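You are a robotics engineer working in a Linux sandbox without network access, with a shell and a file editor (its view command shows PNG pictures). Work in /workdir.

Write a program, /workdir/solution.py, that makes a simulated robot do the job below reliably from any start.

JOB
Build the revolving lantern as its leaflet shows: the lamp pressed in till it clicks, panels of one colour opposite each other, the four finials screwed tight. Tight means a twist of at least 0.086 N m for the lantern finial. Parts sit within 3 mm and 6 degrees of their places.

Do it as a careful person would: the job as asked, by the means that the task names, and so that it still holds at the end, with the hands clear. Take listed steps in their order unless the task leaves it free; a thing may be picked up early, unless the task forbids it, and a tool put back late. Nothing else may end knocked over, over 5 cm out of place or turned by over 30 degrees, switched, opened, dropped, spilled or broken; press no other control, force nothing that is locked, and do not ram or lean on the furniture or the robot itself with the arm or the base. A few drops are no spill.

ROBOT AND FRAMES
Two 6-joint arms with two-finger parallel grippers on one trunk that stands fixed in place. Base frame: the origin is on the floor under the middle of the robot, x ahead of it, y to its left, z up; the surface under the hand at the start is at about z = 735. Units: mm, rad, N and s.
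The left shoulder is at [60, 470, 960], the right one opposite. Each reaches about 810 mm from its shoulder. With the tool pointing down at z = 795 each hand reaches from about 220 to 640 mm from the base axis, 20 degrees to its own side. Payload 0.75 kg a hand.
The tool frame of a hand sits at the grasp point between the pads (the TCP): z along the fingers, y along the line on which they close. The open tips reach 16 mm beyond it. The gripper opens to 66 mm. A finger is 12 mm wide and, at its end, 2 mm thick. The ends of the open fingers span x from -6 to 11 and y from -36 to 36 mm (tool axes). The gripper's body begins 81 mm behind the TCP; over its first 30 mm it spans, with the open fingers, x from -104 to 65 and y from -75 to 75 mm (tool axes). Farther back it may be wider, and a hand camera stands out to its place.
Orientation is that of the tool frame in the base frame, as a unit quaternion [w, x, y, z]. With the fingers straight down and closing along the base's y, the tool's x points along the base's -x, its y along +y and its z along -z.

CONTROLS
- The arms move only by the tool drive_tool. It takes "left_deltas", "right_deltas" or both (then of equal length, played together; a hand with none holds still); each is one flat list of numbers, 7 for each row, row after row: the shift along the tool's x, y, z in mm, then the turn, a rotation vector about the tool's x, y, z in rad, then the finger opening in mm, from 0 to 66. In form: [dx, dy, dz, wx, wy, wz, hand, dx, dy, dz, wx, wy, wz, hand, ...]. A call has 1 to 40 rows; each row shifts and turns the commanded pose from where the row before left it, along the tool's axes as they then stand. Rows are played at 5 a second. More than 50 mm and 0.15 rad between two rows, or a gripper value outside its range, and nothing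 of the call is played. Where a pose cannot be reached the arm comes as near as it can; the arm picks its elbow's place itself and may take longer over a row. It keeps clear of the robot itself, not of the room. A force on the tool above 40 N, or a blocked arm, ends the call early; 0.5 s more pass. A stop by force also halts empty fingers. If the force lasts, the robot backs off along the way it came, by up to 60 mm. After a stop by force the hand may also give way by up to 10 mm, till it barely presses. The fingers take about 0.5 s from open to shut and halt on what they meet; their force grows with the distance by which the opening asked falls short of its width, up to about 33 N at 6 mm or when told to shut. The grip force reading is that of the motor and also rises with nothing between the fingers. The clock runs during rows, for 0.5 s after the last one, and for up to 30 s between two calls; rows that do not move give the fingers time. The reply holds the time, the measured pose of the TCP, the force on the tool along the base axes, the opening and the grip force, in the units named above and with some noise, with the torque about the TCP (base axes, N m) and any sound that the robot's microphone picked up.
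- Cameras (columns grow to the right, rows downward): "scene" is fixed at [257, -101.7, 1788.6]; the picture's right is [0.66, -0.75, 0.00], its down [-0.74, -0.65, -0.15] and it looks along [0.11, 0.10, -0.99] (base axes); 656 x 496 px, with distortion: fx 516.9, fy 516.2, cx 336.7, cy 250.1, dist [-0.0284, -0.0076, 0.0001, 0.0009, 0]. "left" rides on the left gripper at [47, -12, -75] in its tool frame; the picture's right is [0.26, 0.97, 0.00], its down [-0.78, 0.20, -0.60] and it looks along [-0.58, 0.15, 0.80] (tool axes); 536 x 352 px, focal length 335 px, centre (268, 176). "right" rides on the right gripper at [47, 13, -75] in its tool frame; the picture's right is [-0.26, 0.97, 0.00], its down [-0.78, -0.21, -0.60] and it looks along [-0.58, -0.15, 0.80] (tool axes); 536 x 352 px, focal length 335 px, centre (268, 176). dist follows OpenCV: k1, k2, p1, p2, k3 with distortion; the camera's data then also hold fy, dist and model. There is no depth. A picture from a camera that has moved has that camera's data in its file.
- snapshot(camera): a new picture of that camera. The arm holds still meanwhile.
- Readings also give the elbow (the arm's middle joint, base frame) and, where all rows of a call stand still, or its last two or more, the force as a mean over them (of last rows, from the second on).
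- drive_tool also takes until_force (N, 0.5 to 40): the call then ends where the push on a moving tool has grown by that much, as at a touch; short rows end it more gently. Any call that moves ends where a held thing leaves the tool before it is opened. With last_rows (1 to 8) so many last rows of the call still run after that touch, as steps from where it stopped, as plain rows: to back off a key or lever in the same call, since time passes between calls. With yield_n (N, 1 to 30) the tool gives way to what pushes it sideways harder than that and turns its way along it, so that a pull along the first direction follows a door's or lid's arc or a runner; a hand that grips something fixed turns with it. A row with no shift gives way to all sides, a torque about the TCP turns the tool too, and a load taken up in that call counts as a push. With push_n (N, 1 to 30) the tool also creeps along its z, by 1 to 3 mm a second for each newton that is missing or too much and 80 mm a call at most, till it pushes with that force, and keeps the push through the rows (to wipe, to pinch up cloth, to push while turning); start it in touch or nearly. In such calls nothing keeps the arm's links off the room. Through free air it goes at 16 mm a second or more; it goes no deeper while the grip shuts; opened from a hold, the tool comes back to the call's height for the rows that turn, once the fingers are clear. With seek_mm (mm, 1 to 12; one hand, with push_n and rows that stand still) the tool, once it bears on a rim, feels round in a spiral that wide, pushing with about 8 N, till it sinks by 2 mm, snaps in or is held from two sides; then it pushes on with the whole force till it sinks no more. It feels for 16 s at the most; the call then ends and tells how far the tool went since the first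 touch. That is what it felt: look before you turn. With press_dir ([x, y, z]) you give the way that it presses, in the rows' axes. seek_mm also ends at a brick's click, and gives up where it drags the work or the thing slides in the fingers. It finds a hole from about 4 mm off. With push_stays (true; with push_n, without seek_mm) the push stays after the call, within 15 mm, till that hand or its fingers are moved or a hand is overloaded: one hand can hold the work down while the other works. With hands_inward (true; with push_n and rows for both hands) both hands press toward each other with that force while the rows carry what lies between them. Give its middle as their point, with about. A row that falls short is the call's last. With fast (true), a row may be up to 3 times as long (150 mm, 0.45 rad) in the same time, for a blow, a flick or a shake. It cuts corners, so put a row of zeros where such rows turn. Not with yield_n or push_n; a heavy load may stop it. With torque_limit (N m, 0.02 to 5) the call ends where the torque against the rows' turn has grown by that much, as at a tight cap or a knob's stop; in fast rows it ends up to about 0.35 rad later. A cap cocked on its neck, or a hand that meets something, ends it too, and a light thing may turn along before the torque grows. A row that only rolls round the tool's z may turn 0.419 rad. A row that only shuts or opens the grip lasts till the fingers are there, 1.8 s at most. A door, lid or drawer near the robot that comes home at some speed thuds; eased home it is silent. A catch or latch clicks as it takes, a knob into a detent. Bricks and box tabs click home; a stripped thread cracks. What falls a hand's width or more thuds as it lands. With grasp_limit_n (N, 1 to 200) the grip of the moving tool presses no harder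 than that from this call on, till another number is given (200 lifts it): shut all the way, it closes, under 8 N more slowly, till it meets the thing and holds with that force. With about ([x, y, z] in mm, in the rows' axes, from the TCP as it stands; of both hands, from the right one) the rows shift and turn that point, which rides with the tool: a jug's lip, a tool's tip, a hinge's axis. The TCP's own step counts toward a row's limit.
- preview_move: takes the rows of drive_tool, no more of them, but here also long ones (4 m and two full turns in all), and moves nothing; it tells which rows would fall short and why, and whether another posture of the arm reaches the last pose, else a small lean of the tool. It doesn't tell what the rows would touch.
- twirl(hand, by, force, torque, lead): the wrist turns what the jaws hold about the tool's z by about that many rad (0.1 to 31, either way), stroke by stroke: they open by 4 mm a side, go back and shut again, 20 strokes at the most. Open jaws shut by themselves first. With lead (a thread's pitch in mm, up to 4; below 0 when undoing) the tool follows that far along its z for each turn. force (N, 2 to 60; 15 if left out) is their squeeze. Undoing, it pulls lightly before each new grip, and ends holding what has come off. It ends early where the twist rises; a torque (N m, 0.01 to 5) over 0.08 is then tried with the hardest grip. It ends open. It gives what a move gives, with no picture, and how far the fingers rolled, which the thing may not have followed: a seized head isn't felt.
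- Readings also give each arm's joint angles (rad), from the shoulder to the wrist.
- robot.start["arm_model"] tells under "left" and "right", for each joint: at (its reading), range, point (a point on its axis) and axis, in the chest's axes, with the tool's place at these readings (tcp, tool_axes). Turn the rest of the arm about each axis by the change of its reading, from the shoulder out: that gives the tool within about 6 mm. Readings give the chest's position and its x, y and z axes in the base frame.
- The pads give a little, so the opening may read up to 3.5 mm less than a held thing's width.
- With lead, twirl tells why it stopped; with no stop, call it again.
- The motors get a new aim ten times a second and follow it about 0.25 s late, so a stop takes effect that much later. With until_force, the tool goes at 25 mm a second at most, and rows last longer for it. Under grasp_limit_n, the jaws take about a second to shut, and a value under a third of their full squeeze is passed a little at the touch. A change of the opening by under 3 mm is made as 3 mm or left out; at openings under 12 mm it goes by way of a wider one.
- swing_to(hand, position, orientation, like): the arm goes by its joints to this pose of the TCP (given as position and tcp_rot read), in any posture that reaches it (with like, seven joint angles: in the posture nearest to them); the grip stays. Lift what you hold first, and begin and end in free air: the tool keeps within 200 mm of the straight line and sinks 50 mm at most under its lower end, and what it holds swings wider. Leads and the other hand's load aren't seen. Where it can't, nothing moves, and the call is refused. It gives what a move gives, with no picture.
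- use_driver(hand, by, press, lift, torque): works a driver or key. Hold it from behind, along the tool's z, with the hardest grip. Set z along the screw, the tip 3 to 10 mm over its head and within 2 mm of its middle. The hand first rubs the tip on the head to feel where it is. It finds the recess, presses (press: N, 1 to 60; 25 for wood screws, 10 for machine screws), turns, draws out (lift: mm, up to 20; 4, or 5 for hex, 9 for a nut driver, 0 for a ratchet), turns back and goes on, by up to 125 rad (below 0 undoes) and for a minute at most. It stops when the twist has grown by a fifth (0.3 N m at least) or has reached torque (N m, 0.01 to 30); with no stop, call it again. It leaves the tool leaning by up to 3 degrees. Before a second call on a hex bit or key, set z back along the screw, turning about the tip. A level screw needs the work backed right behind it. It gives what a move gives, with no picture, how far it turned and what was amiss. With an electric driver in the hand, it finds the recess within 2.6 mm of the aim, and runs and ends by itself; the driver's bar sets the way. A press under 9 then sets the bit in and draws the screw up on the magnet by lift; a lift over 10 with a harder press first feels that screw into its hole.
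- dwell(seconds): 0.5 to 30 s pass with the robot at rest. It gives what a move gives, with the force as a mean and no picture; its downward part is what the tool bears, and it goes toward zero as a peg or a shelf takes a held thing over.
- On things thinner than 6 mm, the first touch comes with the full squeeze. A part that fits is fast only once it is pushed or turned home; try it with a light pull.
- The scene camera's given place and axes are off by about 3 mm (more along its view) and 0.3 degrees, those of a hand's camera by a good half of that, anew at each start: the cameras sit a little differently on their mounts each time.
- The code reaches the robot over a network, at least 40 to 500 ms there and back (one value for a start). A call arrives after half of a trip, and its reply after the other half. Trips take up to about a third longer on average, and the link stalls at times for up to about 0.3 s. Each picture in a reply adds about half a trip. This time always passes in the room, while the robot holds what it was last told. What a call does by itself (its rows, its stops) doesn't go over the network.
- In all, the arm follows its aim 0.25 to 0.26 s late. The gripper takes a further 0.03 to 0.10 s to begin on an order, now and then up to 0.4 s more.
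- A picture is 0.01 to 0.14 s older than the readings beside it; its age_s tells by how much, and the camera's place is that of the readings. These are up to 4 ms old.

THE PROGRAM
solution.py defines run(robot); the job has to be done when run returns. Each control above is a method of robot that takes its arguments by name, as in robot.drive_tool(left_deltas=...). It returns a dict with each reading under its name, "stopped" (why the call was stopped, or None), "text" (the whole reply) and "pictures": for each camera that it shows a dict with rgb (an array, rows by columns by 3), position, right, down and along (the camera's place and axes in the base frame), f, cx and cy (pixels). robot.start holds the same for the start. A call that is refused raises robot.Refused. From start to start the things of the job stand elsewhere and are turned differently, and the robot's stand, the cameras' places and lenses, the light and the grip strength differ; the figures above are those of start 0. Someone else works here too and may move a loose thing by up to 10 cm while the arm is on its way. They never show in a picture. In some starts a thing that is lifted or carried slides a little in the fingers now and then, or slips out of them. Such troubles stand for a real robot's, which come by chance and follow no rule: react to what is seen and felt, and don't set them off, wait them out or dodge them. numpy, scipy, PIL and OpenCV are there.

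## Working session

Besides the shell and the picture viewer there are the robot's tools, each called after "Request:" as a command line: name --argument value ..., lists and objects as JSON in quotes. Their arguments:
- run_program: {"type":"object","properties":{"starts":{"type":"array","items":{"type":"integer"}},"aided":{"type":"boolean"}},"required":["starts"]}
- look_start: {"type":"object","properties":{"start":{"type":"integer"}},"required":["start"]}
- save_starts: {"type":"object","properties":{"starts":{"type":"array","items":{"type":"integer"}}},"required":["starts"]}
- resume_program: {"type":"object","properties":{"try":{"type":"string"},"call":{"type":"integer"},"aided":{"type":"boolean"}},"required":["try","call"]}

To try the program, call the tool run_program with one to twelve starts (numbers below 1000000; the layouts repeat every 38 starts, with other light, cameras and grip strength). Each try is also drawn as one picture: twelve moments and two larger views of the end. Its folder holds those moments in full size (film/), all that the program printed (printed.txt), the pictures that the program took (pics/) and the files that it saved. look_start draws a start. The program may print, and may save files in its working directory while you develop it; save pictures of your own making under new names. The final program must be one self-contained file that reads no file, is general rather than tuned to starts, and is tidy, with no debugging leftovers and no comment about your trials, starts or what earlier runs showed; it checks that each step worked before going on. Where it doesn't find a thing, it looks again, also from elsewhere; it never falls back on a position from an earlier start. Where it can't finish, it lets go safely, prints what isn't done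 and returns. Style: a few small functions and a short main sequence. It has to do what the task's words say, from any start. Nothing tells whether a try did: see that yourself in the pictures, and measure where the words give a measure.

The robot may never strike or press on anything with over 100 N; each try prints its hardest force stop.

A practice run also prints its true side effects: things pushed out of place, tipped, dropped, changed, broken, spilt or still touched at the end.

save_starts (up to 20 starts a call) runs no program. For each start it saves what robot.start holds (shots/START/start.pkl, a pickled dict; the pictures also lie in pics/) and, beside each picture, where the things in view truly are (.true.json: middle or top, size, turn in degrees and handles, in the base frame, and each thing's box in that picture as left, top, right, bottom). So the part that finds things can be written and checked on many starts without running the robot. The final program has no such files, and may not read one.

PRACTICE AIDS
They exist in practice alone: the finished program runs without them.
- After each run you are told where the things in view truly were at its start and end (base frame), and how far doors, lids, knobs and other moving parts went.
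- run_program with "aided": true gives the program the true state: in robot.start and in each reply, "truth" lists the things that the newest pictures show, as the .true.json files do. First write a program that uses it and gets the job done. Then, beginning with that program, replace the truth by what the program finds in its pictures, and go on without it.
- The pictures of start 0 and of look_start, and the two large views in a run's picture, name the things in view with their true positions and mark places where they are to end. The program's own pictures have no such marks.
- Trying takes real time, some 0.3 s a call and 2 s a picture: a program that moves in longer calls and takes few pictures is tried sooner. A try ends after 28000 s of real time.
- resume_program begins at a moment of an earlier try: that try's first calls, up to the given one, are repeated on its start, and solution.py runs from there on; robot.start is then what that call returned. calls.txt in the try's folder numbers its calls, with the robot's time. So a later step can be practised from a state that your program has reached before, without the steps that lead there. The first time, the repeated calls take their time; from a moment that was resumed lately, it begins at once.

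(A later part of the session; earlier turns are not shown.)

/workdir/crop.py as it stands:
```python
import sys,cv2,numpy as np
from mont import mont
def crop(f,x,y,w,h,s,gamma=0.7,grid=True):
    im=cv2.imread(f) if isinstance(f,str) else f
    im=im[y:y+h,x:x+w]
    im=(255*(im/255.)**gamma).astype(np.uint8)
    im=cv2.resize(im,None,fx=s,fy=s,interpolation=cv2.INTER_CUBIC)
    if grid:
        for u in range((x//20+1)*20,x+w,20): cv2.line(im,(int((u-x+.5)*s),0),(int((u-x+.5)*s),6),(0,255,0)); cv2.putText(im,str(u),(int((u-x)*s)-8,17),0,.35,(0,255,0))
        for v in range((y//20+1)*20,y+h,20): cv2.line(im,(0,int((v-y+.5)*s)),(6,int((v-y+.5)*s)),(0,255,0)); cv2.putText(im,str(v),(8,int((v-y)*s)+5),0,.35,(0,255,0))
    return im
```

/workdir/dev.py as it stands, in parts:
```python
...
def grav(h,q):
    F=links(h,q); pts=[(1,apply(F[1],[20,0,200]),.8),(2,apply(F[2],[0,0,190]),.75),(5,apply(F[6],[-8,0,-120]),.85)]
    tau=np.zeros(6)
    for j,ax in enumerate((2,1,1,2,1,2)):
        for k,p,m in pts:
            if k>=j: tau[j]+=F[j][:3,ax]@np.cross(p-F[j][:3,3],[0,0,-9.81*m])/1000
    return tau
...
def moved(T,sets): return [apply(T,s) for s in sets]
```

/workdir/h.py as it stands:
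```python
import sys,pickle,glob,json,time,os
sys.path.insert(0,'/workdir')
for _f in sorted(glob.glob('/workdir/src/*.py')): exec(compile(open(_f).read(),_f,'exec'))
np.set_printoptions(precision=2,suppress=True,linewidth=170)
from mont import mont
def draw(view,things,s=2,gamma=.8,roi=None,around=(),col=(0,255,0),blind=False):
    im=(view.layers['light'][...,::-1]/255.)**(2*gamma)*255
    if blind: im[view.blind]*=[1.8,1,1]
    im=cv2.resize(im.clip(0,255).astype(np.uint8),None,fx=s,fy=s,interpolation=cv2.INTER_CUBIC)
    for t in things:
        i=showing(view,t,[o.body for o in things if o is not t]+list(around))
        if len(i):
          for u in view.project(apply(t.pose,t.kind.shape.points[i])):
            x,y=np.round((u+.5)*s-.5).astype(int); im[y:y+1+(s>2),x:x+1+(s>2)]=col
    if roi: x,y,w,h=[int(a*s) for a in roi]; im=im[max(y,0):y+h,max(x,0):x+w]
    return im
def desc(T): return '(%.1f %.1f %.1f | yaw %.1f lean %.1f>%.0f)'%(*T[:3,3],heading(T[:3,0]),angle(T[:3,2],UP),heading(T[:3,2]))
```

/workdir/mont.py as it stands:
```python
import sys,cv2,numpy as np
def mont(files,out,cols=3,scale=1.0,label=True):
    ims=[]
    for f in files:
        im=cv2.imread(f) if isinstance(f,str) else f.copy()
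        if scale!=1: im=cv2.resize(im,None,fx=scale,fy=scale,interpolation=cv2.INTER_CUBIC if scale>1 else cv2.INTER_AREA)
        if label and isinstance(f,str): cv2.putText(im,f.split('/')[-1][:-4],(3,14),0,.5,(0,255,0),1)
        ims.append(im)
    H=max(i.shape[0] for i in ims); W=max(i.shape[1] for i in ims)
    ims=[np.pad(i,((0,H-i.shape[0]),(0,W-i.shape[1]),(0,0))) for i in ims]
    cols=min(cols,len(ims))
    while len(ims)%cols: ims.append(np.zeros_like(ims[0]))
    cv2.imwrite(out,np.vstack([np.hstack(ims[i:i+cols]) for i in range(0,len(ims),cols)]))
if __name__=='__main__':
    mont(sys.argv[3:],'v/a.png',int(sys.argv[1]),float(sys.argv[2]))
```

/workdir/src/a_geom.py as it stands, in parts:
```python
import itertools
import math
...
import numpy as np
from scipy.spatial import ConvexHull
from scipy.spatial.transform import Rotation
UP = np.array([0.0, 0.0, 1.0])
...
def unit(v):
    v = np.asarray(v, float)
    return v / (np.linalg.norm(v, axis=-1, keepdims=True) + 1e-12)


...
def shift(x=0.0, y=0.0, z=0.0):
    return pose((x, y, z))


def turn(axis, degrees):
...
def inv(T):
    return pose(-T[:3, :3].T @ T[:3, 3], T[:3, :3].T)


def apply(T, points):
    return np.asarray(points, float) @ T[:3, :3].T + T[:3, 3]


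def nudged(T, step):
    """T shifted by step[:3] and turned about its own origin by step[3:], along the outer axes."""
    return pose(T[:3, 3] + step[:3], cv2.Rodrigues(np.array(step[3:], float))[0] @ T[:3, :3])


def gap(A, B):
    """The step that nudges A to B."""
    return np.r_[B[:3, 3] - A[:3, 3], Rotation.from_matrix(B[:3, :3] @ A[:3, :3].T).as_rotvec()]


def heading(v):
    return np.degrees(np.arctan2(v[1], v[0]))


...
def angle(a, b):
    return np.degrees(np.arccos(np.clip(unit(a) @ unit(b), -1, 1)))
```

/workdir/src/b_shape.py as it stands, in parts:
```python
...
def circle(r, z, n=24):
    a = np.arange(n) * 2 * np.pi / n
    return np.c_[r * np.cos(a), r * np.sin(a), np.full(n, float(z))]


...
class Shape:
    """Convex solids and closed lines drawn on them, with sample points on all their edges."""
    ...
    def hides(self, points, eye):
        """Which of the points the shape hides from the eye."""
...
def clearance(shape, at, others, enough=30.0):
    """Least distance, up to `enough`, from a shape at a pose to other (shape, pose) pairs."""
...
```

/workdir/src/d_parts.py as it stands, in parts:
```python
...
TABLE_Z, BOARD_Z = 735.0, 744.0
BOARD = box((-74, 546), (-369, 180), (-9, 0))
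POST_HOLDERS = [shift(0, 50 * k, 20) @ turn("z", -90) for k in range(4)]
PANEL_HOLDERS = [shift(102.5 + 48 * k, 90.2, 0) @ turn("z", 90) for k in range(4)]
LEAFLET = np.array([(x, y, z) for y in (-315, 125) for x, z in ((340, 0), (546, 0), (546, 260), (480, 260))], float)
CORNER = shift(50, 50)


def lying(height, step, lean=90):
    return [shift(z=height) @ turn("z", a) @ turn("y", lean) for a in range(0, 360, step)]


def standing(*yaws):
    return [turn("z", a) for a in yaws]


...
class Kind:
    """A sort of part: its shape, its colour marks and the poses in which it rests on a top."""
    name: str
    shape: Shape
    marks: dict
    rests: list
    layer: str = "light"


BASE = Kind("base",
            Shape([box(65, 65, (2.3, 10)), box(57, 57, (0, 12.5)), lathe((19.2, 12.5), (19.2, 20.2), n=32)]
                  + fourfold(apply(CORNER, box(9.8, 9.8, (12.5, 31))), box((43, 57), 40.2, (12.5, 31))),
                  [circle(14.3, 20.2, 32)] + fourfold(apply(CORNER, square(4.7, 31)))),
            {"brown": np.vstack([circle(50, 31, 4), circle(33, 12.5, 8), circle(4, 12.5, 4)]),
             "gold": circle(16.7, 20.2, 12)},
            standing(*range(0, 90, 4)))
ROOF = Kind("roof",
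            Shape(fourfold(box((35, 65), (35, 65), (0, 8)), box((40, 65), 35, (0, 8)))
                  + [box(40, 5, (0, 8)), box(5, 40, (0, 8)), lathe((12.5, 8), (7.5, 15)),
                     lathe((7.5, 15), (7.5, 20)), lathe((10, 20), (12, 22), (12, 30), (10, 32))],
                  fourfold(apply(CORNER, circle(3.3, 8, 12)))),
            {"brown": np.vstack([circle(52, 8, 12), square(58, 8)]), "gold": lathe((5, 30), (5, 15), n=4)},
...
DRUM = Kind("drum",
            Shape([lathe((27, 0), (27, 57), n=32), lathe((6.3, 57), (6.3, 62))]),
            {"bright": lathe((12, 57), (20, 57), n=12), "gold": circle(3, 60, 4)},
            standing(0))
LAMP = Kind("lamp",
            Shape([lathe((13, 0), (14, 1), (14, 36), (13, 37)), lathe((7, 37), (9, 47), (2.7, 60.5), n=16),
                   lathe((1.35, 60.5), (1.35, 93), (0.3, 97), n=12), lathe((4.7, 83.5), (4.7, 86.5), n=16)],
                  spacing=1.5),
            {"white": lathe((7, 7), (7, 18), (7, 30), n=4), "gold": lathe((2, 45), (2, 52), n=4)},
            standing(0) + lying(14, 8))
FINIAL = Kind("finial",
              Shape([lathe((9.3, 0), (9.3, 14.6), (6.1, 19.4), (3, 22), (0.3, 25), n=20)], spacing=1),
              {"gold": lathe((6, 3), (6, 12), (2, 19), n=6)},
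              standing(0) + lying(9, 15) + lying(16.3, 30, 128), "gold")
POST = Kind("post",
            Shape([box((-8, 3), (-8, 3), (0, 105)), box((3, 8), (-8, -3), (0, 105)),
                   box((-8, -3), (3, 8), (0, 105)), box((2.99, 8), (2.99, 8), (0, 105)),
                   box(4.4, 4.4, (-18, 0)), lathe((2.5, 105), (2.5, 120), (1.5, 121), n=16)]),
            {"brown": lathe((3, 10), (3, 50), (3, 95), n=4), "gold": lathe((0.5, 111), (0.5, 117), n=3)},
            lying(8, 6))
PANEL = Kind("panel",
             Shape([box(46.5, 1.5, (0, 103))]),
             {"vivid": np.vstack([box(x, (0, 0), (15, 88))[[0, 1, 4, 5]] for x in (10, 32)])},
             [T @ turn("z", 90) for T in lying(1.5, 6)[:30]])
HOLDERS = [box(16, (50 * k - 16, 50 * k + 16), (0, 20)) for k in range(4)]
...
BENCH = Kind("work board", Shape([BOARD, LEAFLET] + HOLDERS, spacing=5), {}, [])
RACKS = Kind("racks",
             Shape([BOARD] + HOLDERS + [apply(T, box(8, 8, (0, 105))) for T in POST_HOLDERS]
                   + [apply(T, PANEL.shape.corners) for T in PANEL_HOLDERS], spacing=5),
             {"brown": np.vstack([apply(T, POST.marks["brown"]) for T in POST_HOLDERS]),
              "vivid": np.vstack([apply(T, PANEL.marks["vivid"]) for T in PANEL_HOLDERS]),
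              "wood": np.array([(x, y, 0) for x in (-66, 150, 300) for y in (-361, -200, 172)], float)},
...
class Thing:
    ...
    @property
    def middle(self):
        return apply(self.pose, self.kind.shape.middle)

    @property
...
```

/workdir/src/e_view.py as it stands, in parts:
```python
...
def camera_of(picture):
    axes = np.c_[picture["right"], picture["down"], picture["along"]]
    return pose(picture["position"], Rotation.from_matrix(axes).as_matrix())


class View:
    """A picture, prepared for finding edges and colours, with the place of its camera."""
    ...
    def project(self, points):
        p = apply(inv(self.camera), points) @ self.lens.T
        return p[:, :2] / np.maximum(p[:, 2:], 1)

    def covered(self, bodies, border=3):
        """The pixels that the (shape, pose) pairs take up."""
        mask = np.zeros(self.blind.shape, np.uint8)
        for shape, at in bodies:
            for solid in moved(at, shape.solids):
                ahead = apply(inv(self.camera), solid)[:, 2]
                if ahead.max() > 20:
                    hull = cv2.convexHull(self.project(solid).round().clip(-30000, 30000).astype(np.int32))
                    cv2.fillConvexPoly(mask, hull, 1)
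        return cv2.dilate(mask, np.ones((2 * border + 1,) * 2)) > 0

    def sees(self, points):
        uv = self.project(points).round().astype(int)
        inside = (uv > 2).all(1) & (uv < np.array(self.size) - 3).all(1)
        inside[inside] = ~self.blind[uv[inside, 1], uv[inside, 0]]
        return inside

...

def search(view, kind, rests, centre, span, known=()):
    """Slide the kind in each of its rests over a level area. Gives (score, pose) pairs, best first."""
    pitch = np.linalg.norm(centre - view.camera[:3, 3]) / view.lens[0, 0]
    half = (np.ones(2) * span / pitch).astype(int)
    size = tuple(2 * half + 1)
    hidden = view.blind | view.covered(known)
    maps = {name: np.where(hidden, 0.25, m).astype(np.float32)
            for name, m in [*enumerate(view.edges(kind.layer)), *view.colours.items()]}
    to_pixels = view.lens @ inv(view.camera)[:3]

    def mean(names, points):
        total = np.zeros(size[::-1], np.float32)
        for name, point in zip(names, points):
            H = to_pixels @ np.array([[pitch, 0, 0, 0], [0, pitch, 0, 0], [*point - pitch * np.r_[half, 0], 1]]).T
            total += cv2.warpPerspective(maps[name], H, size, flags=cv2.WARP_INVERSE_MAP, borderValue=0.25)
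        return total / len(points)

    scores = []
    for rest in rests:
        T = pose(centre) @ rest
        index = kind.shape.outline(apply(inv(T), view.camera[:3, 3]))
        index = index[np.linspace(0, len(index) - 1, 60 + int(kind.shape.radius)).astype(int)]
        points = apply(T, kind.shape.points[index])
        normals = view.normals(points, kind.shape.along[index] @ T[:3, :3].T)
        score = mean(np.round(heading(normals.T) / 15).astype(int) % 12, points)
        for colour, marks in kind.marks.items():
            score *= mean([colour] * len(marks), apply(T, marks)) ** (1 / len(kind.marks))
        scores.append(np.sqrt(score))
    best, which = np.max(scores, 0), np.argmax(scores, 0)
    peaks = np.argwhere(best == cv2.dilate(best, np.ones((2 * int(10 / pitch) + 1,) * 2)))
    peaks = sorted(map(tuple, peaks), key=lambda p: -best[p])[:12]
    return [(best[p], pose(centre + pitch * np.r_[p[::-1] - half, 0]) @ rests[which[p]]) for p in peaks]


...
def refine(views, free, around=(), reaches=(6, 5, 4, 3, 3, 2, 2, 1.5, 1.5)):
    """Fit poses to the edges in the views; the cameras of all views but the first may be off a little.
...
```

View /workdir/v/a.png

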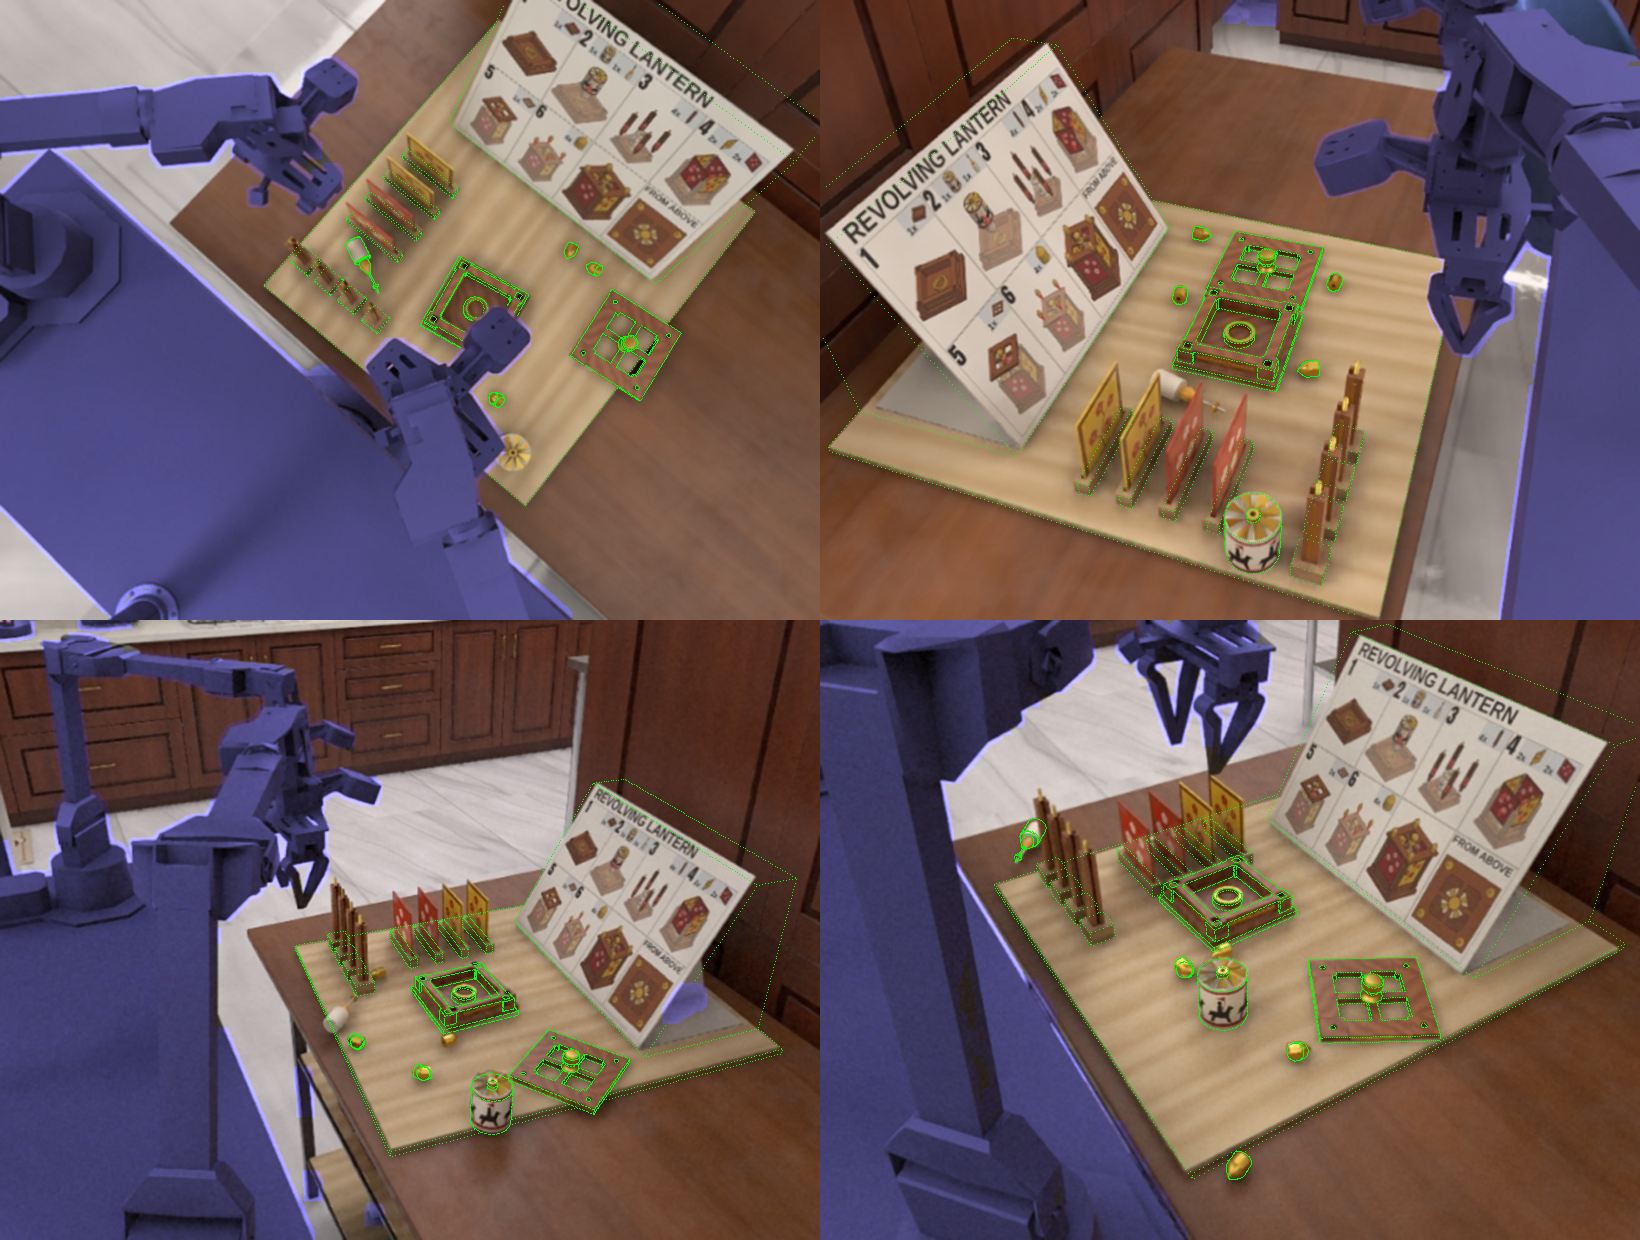

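```bash
cd /workdir && cat > src/c_kin.py <<'E'


# ---------------------------------------------------------------- the arms' geometry

SHOULDER = {"left": np.array([60.0, 470.0, 960.0]), "right": np.array([60.0, -470.0, 960.0])}
UPPER_ARM, FOREARM, HAND = np.array([60.0, 0.0, 300.0]), 300.0, 199.7
LOWEST = np.array([-1.5, -0.9, 0.52, -2.1, 0.3, -2.85])
HIGHEST = np.array([1.5, 1.4, 2.6, 2.1, 2.05, 2.85])
JOINT_AXES = (2, 1, 1, 2, 1, 2)


def links(side, q):
    """The frames of the six joints, then that of the tool."""
    steps = [SHOULDER[side], (0, 0, 0), UPPER_ARM, (0, 0, FOREARM), (0, 0, 0), (0, 0, 0)]
    frames, T = [], np.eye(4)
    for step, axis, a in zip(steps, JOINT_AXES, np.degrees(q)):
        T = T @ pose(step) @ turn("xyz"[axis], a)
        frames.append(T)
    return frames + [T @ shift(z=HAND)]


def tool_at(side, q):
    return links(side, q)[-1]


def joints_for(side, T):
    """Joint angles for a tool pose; out of reach, those of the outstretched arm."""
    w = T[:3, 3] - HAND * T[:3, 2] - SHOULDER[side]
    upper, lean, far = np.linalg.norm(UPPER_ARM), math.atan2(UPPER_ARM[0], UPPER_ARM[2]), np.linalg.norm(w)
    bend = math.acos(min(1, (far ** 2 - upper ** 2 - FOREARM ** 2) / (2 * upper * FOREARM)))
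    waist, elbow = math.atan2(w[1], w[0]), bend + lean
    shoulder = math.atan2(math.hypot(w[0], w[1]), w[2]) - math.asin(FOREARM * math.sin(bend) / far) - lean
    R = (turn("z", math.degrees(waist)) @ turn("y", math.degrees(shoulder + elbow)))[:3, :3].T @ T[:3, :3]
    return np.array([waist, shoulder, elbow, math.atan2(R[1, 2], R[0, 2]),
                     math.acos(min(1, R[2, 2])), math.atan2(R[2, 1], -R[2, 0])])


def lag(side, q, direction):
    """How far a command must lead the joints, against weight and friction, to bring them to q."""
    frames, load = links(side, q), np.zeros(6)
    for link, point, newtons in ((1, (20, 0, 200), 7.8), (2, (0, 0, 190), 7.4), (5, (-8, 0, 80), 8.3)):
        for j in range(link + 1):
            lever = (apply(frames[link], point) - frames[j][:3, 3]) / 1000
            load[j] += frames[j][:3, JOINT_AXES[j]] @ (-lever[1] * newtons, lever[0] * newtons, 0)
    sag = load * (0, 0.175, 0.095, 0.6, 0.4, 0) + (0, 0, 0, 0, 0.12, 0)
    friction = np.abs(load) * (0, 0.098, 0.11, 0, 0, 0) + (0.28, 0, 0, 0.12, 0.1, 0.28)
    return np.radians(friction * direction - sag)


def pointing(point, bearing, tilt=0.0, roll=0.0):
    """A tool pose: fingers down and the camera facing `bearing`, then tilted that way and rolled."""
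    return pose(point) @ turn("z", bearing) @ turn("x", roll) @ turn("y", 180 - tilt)


def fingers(opening):
    finger = np.vstack([box(7, (0, 2.5), (16, 16)), box(28, (0, 25), (-48, -81))]) + (0, opening / 2, 0)
    return [finger, finger * (1, -1, 1)]


@functools.cache
def finger_shape(opening):
    return Shape(fingers(opening), spacing=5)


@functools.cache
def gripper_shape(opening):
    return Shape(fingers(opening) + [box((-22, 37), 75, (-100, -81)), box((45, 68), 23, (-95, -70)),
                                     box((-25, 50), 35, (-175, -100)), box((-103, -25), 24, (-145, -107)),
                                     box(35, 35, (-235, -175))], spacing=5)


FOREARM_SHAPE = Shape([box(32, 36, (-20, FOREARM))], spacing=10)


def nominal_mount(sign):
    right, along = unit([0.2557 * sign, 0.9668, 0]), unit([-0.5768, 0.1524 * sign, 0.8025])
    return pose((47.2, -12.4 * sign, -75.8), Rotation.from_matrix(np.c_[right, np.cross(along, right), along]).as_matrix())


MOUNT = {"left": nominal_mount(1), "right": nominal_mount(-1)}
E
sed -i 's/^import itertools$/import functools\nimport itertools/' src/a_geom.py
cat > src/f_arm.py <<'E'


# ---------------------------------------------------------------- one arm

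class Trouble(Exception):
    """A step went wrong and may be tried again."""


class Arm:
    """Drives one arm in true coordinates, making up for its joints' offsets, sag and friction."""

    def __init__(self, robot, side):
        self.robot, self.side = robot, side
        self.offsets, self.mount = np.zeros(6), MOUNT[side]
        self.opening, self.held, self.grip = 66.0, None, None
        self.take_in(robot.start)
        self.anchor()

    @property
    def joints(self):
        return self.read + self.offsets

    @property
    def pose(self):
        return tool_at(self.side, self.joints)

    def solve(self, T, spare=0.0):
        """The true joint angles for a tool pose, or None if the arm can't take it."""
        q = joints_for(self.side, T)
        return q if np.all((q - self.offsets > LOWEST + spare) & (q - self.offsets < HIGHEST - spare)) else None

    def bodies(self, q=None, opening=None):
        frames = links(self.side, self.joints if q is None else q)
        bodies = [(gripper_shape(round(opening or self.opening)), frames[6]), (FOREARM_SHAPE, frames[2])]
        return bodies + ([(self.held.kind.shape, frames[6] @ self.grip)] if self.held else [])

    def take_in(self, reply):
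        w, x, y, z = reply[self.side + "_tcp_rot"]
        self.set_reading(pose(reply[self.side + "_position"], Rotation.from_quat([x, y, z, w]).as_matrix()))
        self.reply, self.width = reply, reply[self.side + "_grip_width"]

    def set_reading(self, T):
        self.read = joints_for(self.side, T)
        if self.held:
            self.held.pose = self.pose @ self.grip

    def anchor(self):
        """Take the command to lie where it would hold the arm at its reading."""
        self.aim = self.read + lag(self.side, self.read, 0)

    def hold(self, thing):
        self.held, self.grip = thing, inv(self.pose) @ thing.pose

    def view(self):
        picture = self.robot.snapshot(camera=self.side)["pictures"][self.side]
        self.set_reading(camera_of(picture) @ inv(MOUNT[self.side]))
        view = View(picture, self.pose @ self.mount)
        tips = moved(self.pose, [np.clip(f, (-99, -99, -50), 99) for f in fingers(self.width)])
        view.blind |= view.covered(tips, 4)
        return view

    def play(self, rows, **options):
        for first in range(0, len(rows), 40):
            deltas = [float(v) for row in rows[first:first + 40] for v in (*row, self.opening)]
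            self.take_in(self.robot.drive_tool(**{self.side + "_deltas": deltas}, **options))
            if self.reply["stopped"]:
                self.anchor()
                return False
        return True

    def follow(self, path, trust=0.4, rest=0):
        """Go through the joint angles, one to a row. `trust` is how much of the miss is taken as lasting."""
        trail, rows, before = [self.joints] * 3 + list(path), [], tool_at(self.side, self.aim)
        for earlier, q in zip(trail, trail[3:]):
            direction = np.clip((q - earlier) / 0.003, -1, 1)
            self.aim = q - self.offsets + lag(self.side, q, direction)
            after = tool_at(self.side, self.aim)
            rows += rows_between(before, after)
            before = after
        if not self.play(rows + [np.zeros(6)] * rest):
            raise Trouble(f"the {self.side} arm was stopped: {self.reply['stopped']}")
        self.aim += trust * (self.joints - path[-1])

    def line(self, T, step=25.0, **options):
        """Straight to a pose, `step` mm to a row."""
        start = self.pose
        move = gap(start, T)
        n = math.ceil(max(np.linalg.norm(move[:3]) / step, np.linalg.norm(move[3:]) / 0.1, 1))
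        self.follow([joints_for(self.side, nudged(start, move * (i + 1) / n)) for i in range(n)], **options)

    def settle(self, T, within=0.8, tries=4, point=(0, 0, 0)):
        """Correct the pose till a point of the tool is near where T has it."""
        for _ in range(tries):
            if np.linalg.norm(apply(self.pose, point) - apply(T, point)) < within:
                return
            self.line(T)

    def set_opening(self, opening, **options):
        self.opening = float(opening)
        self.play([np.zeros(6)] * 2, **options)


def rows_between(before, after):
    """Rows that take the commanded pose from one pose to another."""
    move = gap(before, after)
    n = math.ceil(max(np.linalg.norm(move[:3]) / 49, np.linalg.norm(move[3:]) / 0.148, 1))
    poses = [nudged(before, move * i / n) for i in range(n + 1)]
    return [gap(np.eye(4), inv(a) @ b) for a, b in zip(poses, poses[1:])]


def joint_path(side, stations):
    """Joint angles through the stations, about a row apart."""
    path = []
    for a, b in zip(stations, stations[1:]):
        move = gap(tool_at(side, a), tool_at(side, b))
        n = math.ceil(max(np.linalg.norm(move[:3]) / 36, np.linalg.norm(move[3:]) / 0.125, *np.abs(b - a) / 0.135))
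        path += [a + (b - a) * (i + 1) / n for i in range(n)]
    return path or stations[-1:]
E
python - <<'E'
import re
p='/workdir/src/e_view.py'; s=open(p).read()
a=s.index('    def covered('); b=s.index('    def sees(')
s=s[:a]+'''    def covered(self, solids, border=3):
        """The pixels that convex solids take up."""
        mask = np.zeros(self.blind.shape, np.uint8)
        for solid in solids:
            if apply(inv(self.camera), solid)[:, 2].min() > 1:
                hull = cv2.convexHull(self.project(solid).round().clip(-30000, 30000).astype(np.int32))
                cv2.fillConvexPoly(mask, hull, 1)
        return cv2.dilate(mask, np.ones((2 * border + 1,) * 2)) > 0

'''+s[b:]
s=s.replace('''    peaks = np.argwhere(best == cv2.dilate(best, np.ones((2 * int(10 / pitch) + 1,) * 2)))
    peaks = sorted(map(tuple, peaks), key=lambda p: -best[p])[:12]
    return [(best[p], pose(centre + pitch * np.r_[p[::-1] - half, 0]) @ rests[which[p]]) for p in peaks]
''','''    peaks = np.argwhere(best == cv2.dilate(best, np.ones((5, 5))))
    peaks = sorted(map(tuple, peaks), key=lambda p: -best[p])[:40]
    return [(best[p], pose(centre + pitch * np.r_[p[::-1] - half, 0]) @ rests[which[p]]) for p in peaks]
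''')
s=s.replace('''def search(view, kind, rests, centre, span, known=()):
    """Slide the kind in each of its rests over a level area. Gives (score, pose) pairs, best first."""''','''def search(view, kind, rests, centre, span, known=()):
    """Slide the kind in each of its rests over a level area, leaving out what the known solids cover.

    Gives (score, pose) pairs, best first.
    """''')
open(p,'w').write(s)
E
cat > t2.py <<'E'
from h import *
import dev
for h in MOUNT: print(gap(MOUNT[h],dev.MOUNT[h])*[1,1,1,57,57,57])
L=dev.load(6)
for l in L[:40:8]:
    h=l['cam']; q=dev.joints(l['r'],h); print(q-joints_for(h,tool_at(h,q)), np.degrees(lag(h,q,0)), dev.grav(h,q)*[0,-.175,-.095,-.6,-.4,0])
s=pickle.load(open(f'shots/0/start.pkl','rb'))
for h in ('left','right'):
    print(h,[np.round(j['range'],2).tolist() for j in (s['arm_model'][h]['joints'] if 'joints' in s['arm_model'][h] else s['arm_model'][h])])
E
python t2.py
```

```text
[-0.16  0.46 -0.26  0.01  0.01  0.04]
[-0.64 -0.21  0.23  0.01 -0.01  0.05]Traceback (most recent call last):
  File "/workdir/t2.py", line 6, in <module>
    h=l['cam']; q=dev.joints(l['r'],h); print(q-joints_for(h,tool_at(h,q)), np.degrees(lag(h,q,0)), dev.grav(h,q)*[0,-.175,-.095,-.6,-.4,0])
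                  ~~~~~~~~~~^^^^^^^^^^
  File "/workdir/dev.py", line 67, in joints
    def joints(r,h): return np.delete(r[h+'_joint angles'],2)*SIGN[h]
                                                              ^^^^
NameError: name 'SIGN' is not defined
```

```bash
cd /workdir && echo 'SIGN = {"left": np.array([-1, 1, 1, -1, 1, -1]), "right": np.ones(6)}' >> dev.py && python t2.py 2>&1 | tail -9 | cut -c1-400; python - <<'E'
import pickle
s=pickle.load(open(f'/workdir/shots/0/start.pkl','rb')); print(str(s['arm_model']['right'])[:1300])
E
```

```text
[-0. -0.  0. -0.  0. -0.] [ 0.   -1.17 -0.36  0.01 -0.13  0.  ] [ 0.   -1.17 -0.36  0.01 -0.01  0.  ]
[ 0. -0.  0.  0.  0. -0.] [ 0.   -1.41 -0.35 -0.01 -0.14  0.  ] [ 0.   -1.41 -0.35 -0.01 -0.02 -0.  ]
[ 0.  0.  0.  0. -0. -0.] [ 0.   -1.45 -0.35  0.02 -0.16  0.  ] [ 0.   -1.45 -0.35  0.02 -0.04  0.  ]
[ 0.  0.  0. -0. -0.  0.] [ 0.   -1.44 -0.37  0.03 -0.15  0.  ] [ 0.   -1.44 -0.38  0.03 -0.03  0.  ]
Traceback (most recent call last):
  File "/workdir/t2.py", line 9, in <module>
    print(h,[np.round(j['range'],2).tolist() for j in (s['arm_model'][h]['joints'] if 'joints' in s['arm_model'][h] else s['arm_model'][h])])
                      ~^^^^^^^^^
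TypeError: string indices must be integers, not 'str'
{'at': [1.04755, 0.20089, 0.0, 1.27636, 0.0014, 1.68616, 1.04196], 'range': [[-3.05433, 3.05433], [-1.81514, 1.22173], [0.0, 0.0], [0.03491, 3.10669], [-3.05433, 3.05433], [-1.8326, 2.19911], [-3.05433, 3.05433]], 'point': [[60.0, -470.0, -48.1], [60.0, -470.0, 0.0], [60.0, -470.0, 0.0], [119.1, -367.6, 282.1], [218.6, -195.1, 300.8], [268.3, -108.9, 310.1], [267.1, -110.8, 205.4]], 'axis': [[0.0, 0.0, 1.0], [-0.8662, 0.4997, 0.0], [0.0, 0.0, 0.0], [-0.8662, 0.4997, 0.0], [0.4976, 0.8624, 0.0934], [-0.8662, 0.4996, 0.0015], [-0.0122, -0.0182, -0.9998]], 'slides': [False, False, False, False, False, False, False], 'tcp': [266.0, -112.5, 110.4], 'tool_axes': [[-0.9999, -0.0048, 0.0115], [-0.005, 0.9998, -0.0182], [-0.0114, -0.0182, -0.9998]]}
```

```bash
cd /workdir && sed -i 's/^HIGHEST = .*/HIGHEST = np.array([1.5, 1.2, 2.6, 2.1, 2.05, 2.85])/; s/^LOWEST = .*/LOWEST = np.array([-1.5, -0.9, 0.45, -2.1, 0.25, -2.85])/' src/c_kin.py && python - <<'E'
p='/workdir/src/d_parts.py'; s=open(p).read()
s=s.replace('''    rests: list
    layer: str = "light"
''','''    rests: list
    layer: str = "light"
    heart: tuple = (0, 0, 0)
    width: float = 0.0
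    squeeze: float = 200.0
''')
s=s.replace('''"gold": circle(16.7, 20.2, 12)},
            standing(*range(0, 90, 4)))''','''"gold": circle(16.7, 20.2, 12)},
            standing(*range(0, 90, 4)), heart=(0, 0, 22), width=14)''')
s=s.replace('''n=4)},
            standing(*range(0, 90, 4)))''','''n=4)},
            standing(*range(0, 90, 4)), heart=(0, 0, 25), width=24)''')
s=s.replace('standing(0))','standing(0), heart=(0, 0, 46), width=54, squeeze=6)')
s=s.replace('lying(14, 8))','lying(14, 8), heart=(0, 0, 22), width=28)')
s=s.replace('lying(16.3, 30, 128), "gold")','lying(16.3, 30, 128), "gold", heart=(0, 0, 7.5), width=18.2)')
s=s.replace('lying(8, 6))','lying(8, 6), heart=(0, 0, 52), width=16)')
s=s.replace('lying(1.5, 6)[:30]])','lying(1.5, 6)[:30]], heart=(0, 0, 51.5), width=3)')
s=s.replace('''    def middle(self):
        return apply(self.pose, self.kind.shape.middle)
''','''    def heart(self):
        return apply(self.pose, self.kind.heart)

    @property
    def solids(self):
        return moved(self.pose, self.kind.shape.solids)
''')
s=s.replace('CORNER = shift(50, 50)','CORNER = shift(50, 50)\nTABLE = Shape([box((200, 1000), 900, (-60, 0))], spacing=500), shift(z=TABLE_Z)')
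open(p,'w').write(s)
p='/workdir/src/e_view.py'; s=open(p).read()
s=s.replace('''    scores = []
    for rest in rests:''','''    scores, rests = [], [shift(*-apply(rest, kind.heart)[:2]) @ rest for rest in rests]
    for rest in rests:''')
open(p,'w').write(s)
E
cat > src/g_world.py <<'E'


# ---------------------------------------------------------------- the work place: what is where, and ways through it

PARKED = {"left": pointing((270, 560, 1010), 25), "right": pointing((270, -560, 1010), -25)}
SIGHT = unit([0, -0.14, 1])
SWEEP = [(350, -300), (350, -80), (550, -80), (550, -300), (380, 120), (400, 320), (560, 100), (420, -520)]


class Workshop:
    def __init__(self, robot):
        self.robot = robot
        self.arms = self.left, self.right = Arm(robot, "left"), Arm(robot, "right")
        self.things, self.bench, self.scene_shift = [], None, np.zeros(3)

    def other(self, arm):
        return self.right if arm is self.left else self.left

    def resting(self, *but):
        return [t for t in self.things if t not in (*but, self.left.held, self.right.held)]

    def top_at(self, points):
        """Height of the board or the table under points."""
        p = apply(inv(self.bench.pose), points)[..., :2]
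        return np.where(((p > BOARD.min(0)[:2]) & (p < BOARD.max(0)[:2])).all(-1), BOARD_Z, TABLE_Z)

    def obstacles(self, *but):
        return [TABLE, self.bench.body] + [t.body for t in self.resting(*but)]

    # -- moving

    def room(self, arm, q, obstacles, opening=None):
        return min(clearance(shape, at, obstacles) for shape, at in arm.bodies(q, opening))

    def raised(self, arm, q, height):
        """The posture q with the tool lifted to a height, and drawn in as far as that needs."""
        T = tool_at(arm.side, q)
        inward = unit((SHOULDER[arm.side] - T[:3, 3]) * (1, 1, 0))
        options = (arm.solve(pose(UP * (height - T[2, 3]) + inward * d) @ T) for d in range(0, 200, 15))
        return q if height <= T[2, 3] else next((o for o in options if o is not None), q)

    def route(self, arm, goal, obstacles):
        start = arm.joints
        ends = [(tool_at(arm.side, q)[:3, 3], self.room(arm, q, obstacles)) for q in (start, goal)]

        def clear(q):
            here = tool_at(arm.side, q)[:3, 3]
            need = min(16, *(room - 2 + 0.1 * np.linalg.norm(here - end) for end, room in ends))
            return self.room(arm, q, obstacles) > need

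        for height in (0, 830, 870, 910, 950, 1000, 1050, 1110):
            path = joint_path(arm.side, [start, self.raised(arm, start, height), self.raised(arm, goal, height), goal])
            if all(clear(q) for a, b in zip([start] + path, path) for q in ((a + b) / 2, b)):
                return path
        return None

    def travel(self, arm, T, opening=None, rest=0):
        """Take the tool to a pose by a free way; the other arm makes room if it has to."""
        goal, other = arm.solve(T, -0.02), self.other(arm)
        if goal is None:
            raise Trouble(f"the {arm.side} arm can't reach {T[:3, 3].round()}")
        if opening is not None:
            arm.opening = opening
        path = None
        if other.held or self.room(arm, goal, other.bodies()) > 25:
            path = self.route(arm, goal, self.obstacles() + other.bodies())
        if path is None and T is not PARKED[arm.side]:
            self.park(other)
            path = self.route(arm, goal, self.obstacles() + other.bodies())
        if path is None:
            raise Trouble(f"no free way for the {arm.side} arm")
        arm.follow(path, rest=rest)

    def park(self, *arms):
        for arm in arms:
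            if np.linalg.norm(gap(arm.pose, PARKED[arm.side])[:3]) > 40:
                self.travel(arm, PARKED[arm.side])

    # -- looking

    def scene_view(self, picture=None):
        picture = picture or self.robot.snapshot(camera="scene")["pictures"]["scene"]
        return View(picture, pose(self.scene_shift) @ camera_of(picture))

    def viewpoints(self, arm, point, distance, tilts=(-20, 0, 20, 40)):
        """The arm's postures in which its camera looks at a point between the open fingers."""
        for bearing, tilt in itertools.product(range(0, 360, 15), tilts):
            T = pointing(point, bearing, tilt) @ pose(-apply(arm.mount, SIGHT * distance))
            if arm.solve(T, 0.03) is not None:
                yield arm.solve(T)

    def look_at(self, point, distance, arms=None, near=None, but=None):
        """A picture of a point, from a free and unhindered viewpoint close to the arm's posture or to `near`."""
        obstacles, options = self.obstacles(), []
        aims = np.array(point) + np.vstack([circle(12, 8, 5), [0, 0, 4]])
        for arm, further in itertools.product(arms or self.arms, (0, 60, 130)):
            for q in self.viewpoints(arm, point, distance + further):
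                away = np.abs(q - (arm.joints if near is None else near)) @ (1, 1, 1, 0.6, 0.6, 0.4)
                eye = (tool_at(arm.side, q) @ arm.mount)[:3, 3]
                options.append((away + further / 50 + angle(eye - point, UP) / 30, arm, q, eye))
        for allowed in (0, 3, 6):
            for _, arm, q, eye in sorted(options, key=lambda o: o[0]):
                hidden = sum(shape.hides(apply(inv(at), aims), apply(inv(at), eye)) for shape, at in self.obstacles(but))
                if np.count_nonzero(hidden) <= allowed and self.room(arm, q, obstacles, 66) > 20:
                    self.travel(arm, tool_at(arm.side, q), None if arm.held else 66.0, rest=1)
                    return arm.view()
        raise Trouble(f"no view of {np.round(point)}")

    def known(self, *but):
        """The solids that hide what stands on the board."""
        return moved(self.bench.pose, [LEAFLET] + HOLDERS) + [s for t in self.resting(*but) for s in t.solids]

    def candidates(self, view, thing, centre, span):
        """Poses at which the view shows something like the thing, best first."""
        level = np.r_[centre[:2], self.top_at(centre)]
        for score, T in search(view, thing.kind, thing.kind.rests, level, span, self.known(thing)):
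            heart = apply(T, thing.kind.heart)
            ray = heart - view.camera[:3, 3]
            if score > 0.45:
                yield pose(ray / ray[2] * (self.top_at(heart) - level[2])) @ T

    def spot(self, view, thing, span=30):
        """Measure the thing's pose, if the view shows it near where it is thought to be."""
        guess = next(self.candidates(view, thing, thing.heart, span), None)
        if guess is None:
            return False
        trial = Thing(thing.kind, guess)
        uneven = np.ptp(self.top_at(apply(guess, thing.kind.shape.corners))) > 0
        slack = (6, 6, 5, 8, 8, 10) if uneven else (6, 6, 1, 1, 1, 10)
        found, _ = refine([view], [(trial, pose(trial.heart), slack)], [t.body for t in self.resting(thing)])
        if found[0] > 0.3:
            thing.pose = trial.pose
        return found[0] > 0.3

    def inspect(self, thing, arms=None, near=None):
        distance = 120 + 1.5 * thing.kind.shape.radius
        return self.spot(self.look_at(thing.heart, distance, arms, near, thing), thing)

    def wide_views(self, *places):
        """Views of the whole work place with the area that each serves; first those of the given places."""
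        for place in places:
            yield self.look_at(place, 400), place, 150
        self.park(*self.arms)
        yield self.scene_view(), np.array([480, -60, BOARD_Z]), (260, 540)
        for x, y in SWEEP:
            place = np.array([x, y, BOARD_Z])
            yield self.look_at(place, 400), place, 160

    def locate(self, thing, arms=None, near=None):
        """Look closely at the thing; if it isn't there, hunt for it."""
        if self.inspect(thing, arms, near):
            return
        last = thing.pose
        for view, centre, span in self.wide_views(np.r_[thing.heart[:2], BOARD_Z]):
            for thing.pose in list(self.candidates(view, thing, centre, span))[:1]:
                if self.inspect(thing):
                    return
        thing.pose = last
        raise Trouble(f"the {thing.kind.name} wasn't found")
E
cat > src/h_survey.py <<'E'


# ---------------------------------------------------------------- getting to know the place

def find_bench_and_base(shop):
    """Find the racks and the base with the scene camera."""
    for arm in shop.arms:
        arm.follow(joint_path(arm.side, [arm.joints, arm.solve(PARKED[arm.side])]))
    views = [shop.scene_view(), shop.scene_view(shop.robot.start["pictures"]["scene"])]
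    hits = [(*search(v, RACKS, RACKS.rests, np.array([370, 40, BOARD_Z]), (110, 130))[0], v) for v in views]
    score, T, view = max(hits, key=lambda hit: hit[0])
    racks = Thing(RACKS, T)
    refine([view], [(racks, pose(racks.heart), (9, 9, 0.3, 0.1, 0.1, 3))], reaches=(3, 2, 2, 1.5))
    shop.bench = Thing(BENCH, racks.pose)
    shop.things = [Thing(POST, racks.pose @ T) for T in POST_HOLDERS]
    shop.things += [Thing(PANEL, racks.pose @ T) for T in PANEL_HOLDERS]
    hits = [search(v, BASE, BASE.rests, np.array([500, -60, BOARD_Z]), (220, 340), shop.known())[0] for v in views]
    shop.things.append(Thing(BASE, max(hits, key=lambda hit: hit[0])[1]))
    return shop.things[-1], views


def varied_viewpoints(shop, arm, point, count):
    """Postures that look at a point and differ as much as they can."""
    obstacles = shop.obstacles()
    options = [q for d in (230, 340) for q in shop.viewpoints(arm, point, d, (-25, 0, 25))]
    options = [q for q in options if abs(q[3]) < 1.2 and tool_at(arm.side, q)[2, 3] > 870
               and shop.room(arm, q, obstacles, 66) >= 30]
    chosen = [min(options, key=lambda q: np.abs(q[3::2]).sum())]
    while len(chosen) < count:
        chosen.append(max(options, key=lambda q: min(np.linalg.norm((q - c) * (1, 1, 1, 1, 1, 0.5)) for c in chosen)))
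    return sorted(chosen, key=lambda q: q[5])


def sight_base(arm, base):
    """One measurement for the calibration, or None."""
    view = arm.view()
    rests = [turn("z", heading(base.pose[:3, 0]) + a) for a in range(-12, 13, 3)]
    seen = Thing(BASE, search(view, BASE, rests, base.pose[:3, 3], 70)[0][1])
    found, weights = refine([view], [(seen, pose(seen.pose[:3, 3]), (30, 30, 30, 8, 8, 8))],
                            reaches=(9, 8, 7, 6, 5, 4, 4, 3, 3, 2, 2, 1.5, 1.5, 1.5))
    spread = np.linalg.inv(weights) + np.diag([0.2] * 3 + [0.002] * 3) ** 2
    whiten = np.linalg.cholesky(np.linalg.inv(spread)).T
    return (arm, arm.read, inv(view.camera) @ seen.pose, view.camera, whiten) if found[0] > 0.4 else None


def fit_arms(shop, sightings, rough):
    """Set the joints' offsets and the cameras' mounts that explain the sightings. Gives the base's pose and the misses."""
    spread = np.r_[10, 10, 0.5, np.radians([0.1, 0.1, 2]),
                   np.tile(np.r_[np.radians([1.5, 1, 1, 3, 3, 3]), 2, 2, 2, np.radians([0.2] * 3)], 2)]

    def misses(x):
        x = x * spread
        for arm, values in zip(shop.arms, x[6:].reshape(2, 12)):
            arm.offsets, arm.mount = values[:6], nudged(MOUNT[arm.side], values[6:])
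        return np.array([whiten @ gap(camera @ seen, camera @ inv(tool_at(arm.side, read + arm.offsets) @ arm.mount)
                                      @ nudged(rough, x[:6])) for arm, read, seen, camera, whiten in sightings])

    x = least_squares(lambda x: np.r_[misses(x).ravel(), x], np.zeros(30), loss="soft_l1", f_scale=2.5).x
    return nudged(rough, x[:6] * spread[:6]), np.linalg.norm(misses(x), axis=1)


def calibrate(shop, base):
    """Learn from views of the base where the hands truly are. Gives whether the views agreed."""
    rough, sightings = base.pose, []
    for arm in shop.arms:
        for q in varied_viewpoints(shop, arm, base.heart, 6):
            shop.travel(arm, tool_at(arm.side, q), rest=1)
            sightings += filter(None, [sight_base(arm, base)])
            if sightings:
                base.pose, misses = fit_arms(shop, sightings, rough)
        shop.park(arm)
    good = [sum(s[0] is arm and miss < 7 for s, miss in zip(sightings, misses)) for arm in shop.arms] if sightings else [0]
    if min(good) < 5:
        return False
    shop.scene_shift += base.pose[:3, 3] - rough[:3, 3]
    for thing in shop.resting(base) + [shop.bench]:
        thing.pose = pose(base.pose[:3, 3] - rough[:3, 3]) @ thing.pose
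    return True


def find_loose_parts(shop):
    wanted = [ROOF, DRUM, LAMP] + [FINIAL] * 4
    for view, centre, span in shop.wide_views():
        for kind in dict.fromkeys(wanted):
            for T in list(shop.candidates(view, Thing(kind, None), centre, span)):
                thing = Thing(kind, T)
                if kind in wanted and clearance(*thing.body, [t.body for t in shop.things]) > -1 \
                        and all(np.linalg.norm(t.heart - thing.heart) > 22 for t in shop.things):
                    shop.things.append(thing)
                    wanted.remove(kind)
        if not wanted:
            return
    raise Trouble("not found: " + ", ".join(kind.name for kind in wanted))
E
sed -i 's/^from scipy.spatial import ConvexHull/from scipy.optimize import least_squares\nfrom scipy.spatial import ConvexHull/' src/a_geom.py
cat > rig.py <<'E'
"""dev harness: logging robot, state save/restore"""
import sys; sys.path.insert(0,'/workdir')
import h
from h import *
class Log:
    def __init__(s,robot): s.r=robot; s.start=robot.start; s.Refused=robot.Refused; s.n=0; s.t=robot.start.get('time_s',0); s.npic=0; s.truth=None
    def __getattr__(s,name):
        def call(**k):
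            r=getattr(s.r,name)(**k); s.n+=1; s.t=r.get('time_s',s.t)
            if r.get('truth'): s.truth=r['truth']
            extra={a:b for a,b in r.items() if not a.startswith(('left_','right_','chest')) and a not in('text','pictures','time_s','truth') and b}
            if extra: print('   [%d %.0fs] %s %s'%(s.n,s.t,name,extra))
            open('replies.txt','a').write('#%d %s %s\n%s\n'%(s.n,name,{a:(b if 'deltas' not in a else len(b)//7) for a,b in k.items()},r['text']))
            return r
        return call
LOG=None; VIEWS=[]
def say(*a): print('[%d %.0fs]'%(LOG.n,LOG.t),*a,flush=True)
_vi=View.__init__
def _init(self,picture,camera):
    _vi(self,picture,camera); self.picture=picture; self.no=len(VIEWS); VIEWS.append(0)
View.__init__=_init
def pack(shop): return dict(things=[(t.kind.name,t.pose,{k:v for k,v in vars(t).items() if k not in('kind','pose')}) for t in shop.things],bench=None if shop.bench is None else shop.bench.pose,shift=shop.scene_shift,
    arms=[dict(offsets=a.offsets,mount=a.mount,opening=a.opening,held=shop.things.index(a.held) if a.held else None,grip=a.grip,aim=a.aim,read=a.read,width=a.width) for a in shop.arms])
KINDS={k.name:k for k in (BASE,ROOF,DRUM,LAMP,FINIAL,POST,PANEL,BENCH,RACKS)}
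def unpack(shop,d):
    shop.things=[Thing(KINDS[n],T) for n,T,_ in d['things']]; shop.bench=Thing(BENCH,d['bench']); shop.scene_shift=d['shift']
    for t,e in zip(shop.things,d['things']): vars(t).update(e[2])
    for a,e in zip(shop.arms,d['arms']): vars(a).update(e); a.held=None if e['held'] is None else shop.things[e['held']]
def save(shop,tag): pickle.dump(pack(shop),open('state_%s.pkl'%tag,'wb')); say('SAVED',tag)
SHOP=[None]
def keep(view,tag,things=(),around=()):
    if LOG is None: return
    name='v%03d_%s'%(view.no,tag); cv2.imwrite(name+'.jpg',draw(view,list(things),2,around=around,blind=False))
    pickle.dump(dict(picture=view.picture,camera=view.camera,blind=np.packbits(view.blind),state=pack(SHOP[0]),things=[(t.kind.name,t.pose) for t in things]),open(name+'.pkl','wb'))
def loadview(f):
    d=pickle.load(open(f,'rb')); v=View(d['picture'],d['camera']); v.blind=np.unpackbits(d['blind'])[:v.blind.size].reshape(v.blind.shape)>0; return v,d
_refine=h.refine
def refine_(views,free,around=(),**k):
    before=[t.pose for t,_,_ in free]; r=_refine(views,free,around,**k)
    if LOG:
        for v in views: keep(v,free[0][0].kind.name.replace(' ',''),[t for t,_,_ in free],around)
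        say('  fit v%s'%[v.no for v in views],'; '.join('%s %.2f %s d%s'%(t.kind.name,q,desc(t.pose),(inv(F)[:3,:3]@(t.heart-apply(b,t.kind.heart))).round(1)) for (t,F,_),q,b in zip(free,r[0],before)))
    return r
h.refine=refine_
_search=h.search
def search_(view,kind,*a,**k):
    r=_search(view,kind,*a,**k)
    if LOG:
        say('  search v%d'%view.no,kind.name,' '.join('%.2f'%s for s,_ in r[:4]),desc(r[0][1]))
        if r[0][0]<.55 or view.size[0]>600: keep(view,'s'+kind.name,[Thing(kind,r[0][1])])
    return r
h.search=search_
def begin(robot,state=None):
    global LOG
    LOG=Log(robot); shop=Workshop(LOG); SHOP[0]=shop
    if state: unpack(shop,pickle.load(open(glob.glob('/workdir/runs/%03d_*/state_%s.pkl'%state)[0],'rb')))
    return shop
def of(shop,kind): return [t for t in shop.things if t.kind is kind]
E
cat > solution.py <<'E'
import sys; sys.path.insert(0,'/workdir')
from rig import *
def run(robot):
    shop=begin(robot)
    f=h.fit_arms
    def fa(*a):
        r=f(*a); say('cal',desc(r[0]),r[1].round(1)); return r
    h.fit_arms=fa
    base,views=find_bench_and_base(shop)
    say(calibrate(shop,base),shop.scene_shift)
    for a in shop.arms: say(np.degrees(a.offsets),gap(MOUNT[a.side],a.mount)*[1,1,1,57,57,57])
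    find_loose_parts(shop)
    for t in shop.things[8:]: say(t.kind.name,t.heart,desc(t.pose))
    save(shop,'survey')
E
python -c "import rig"
```

```text
(no output)
```

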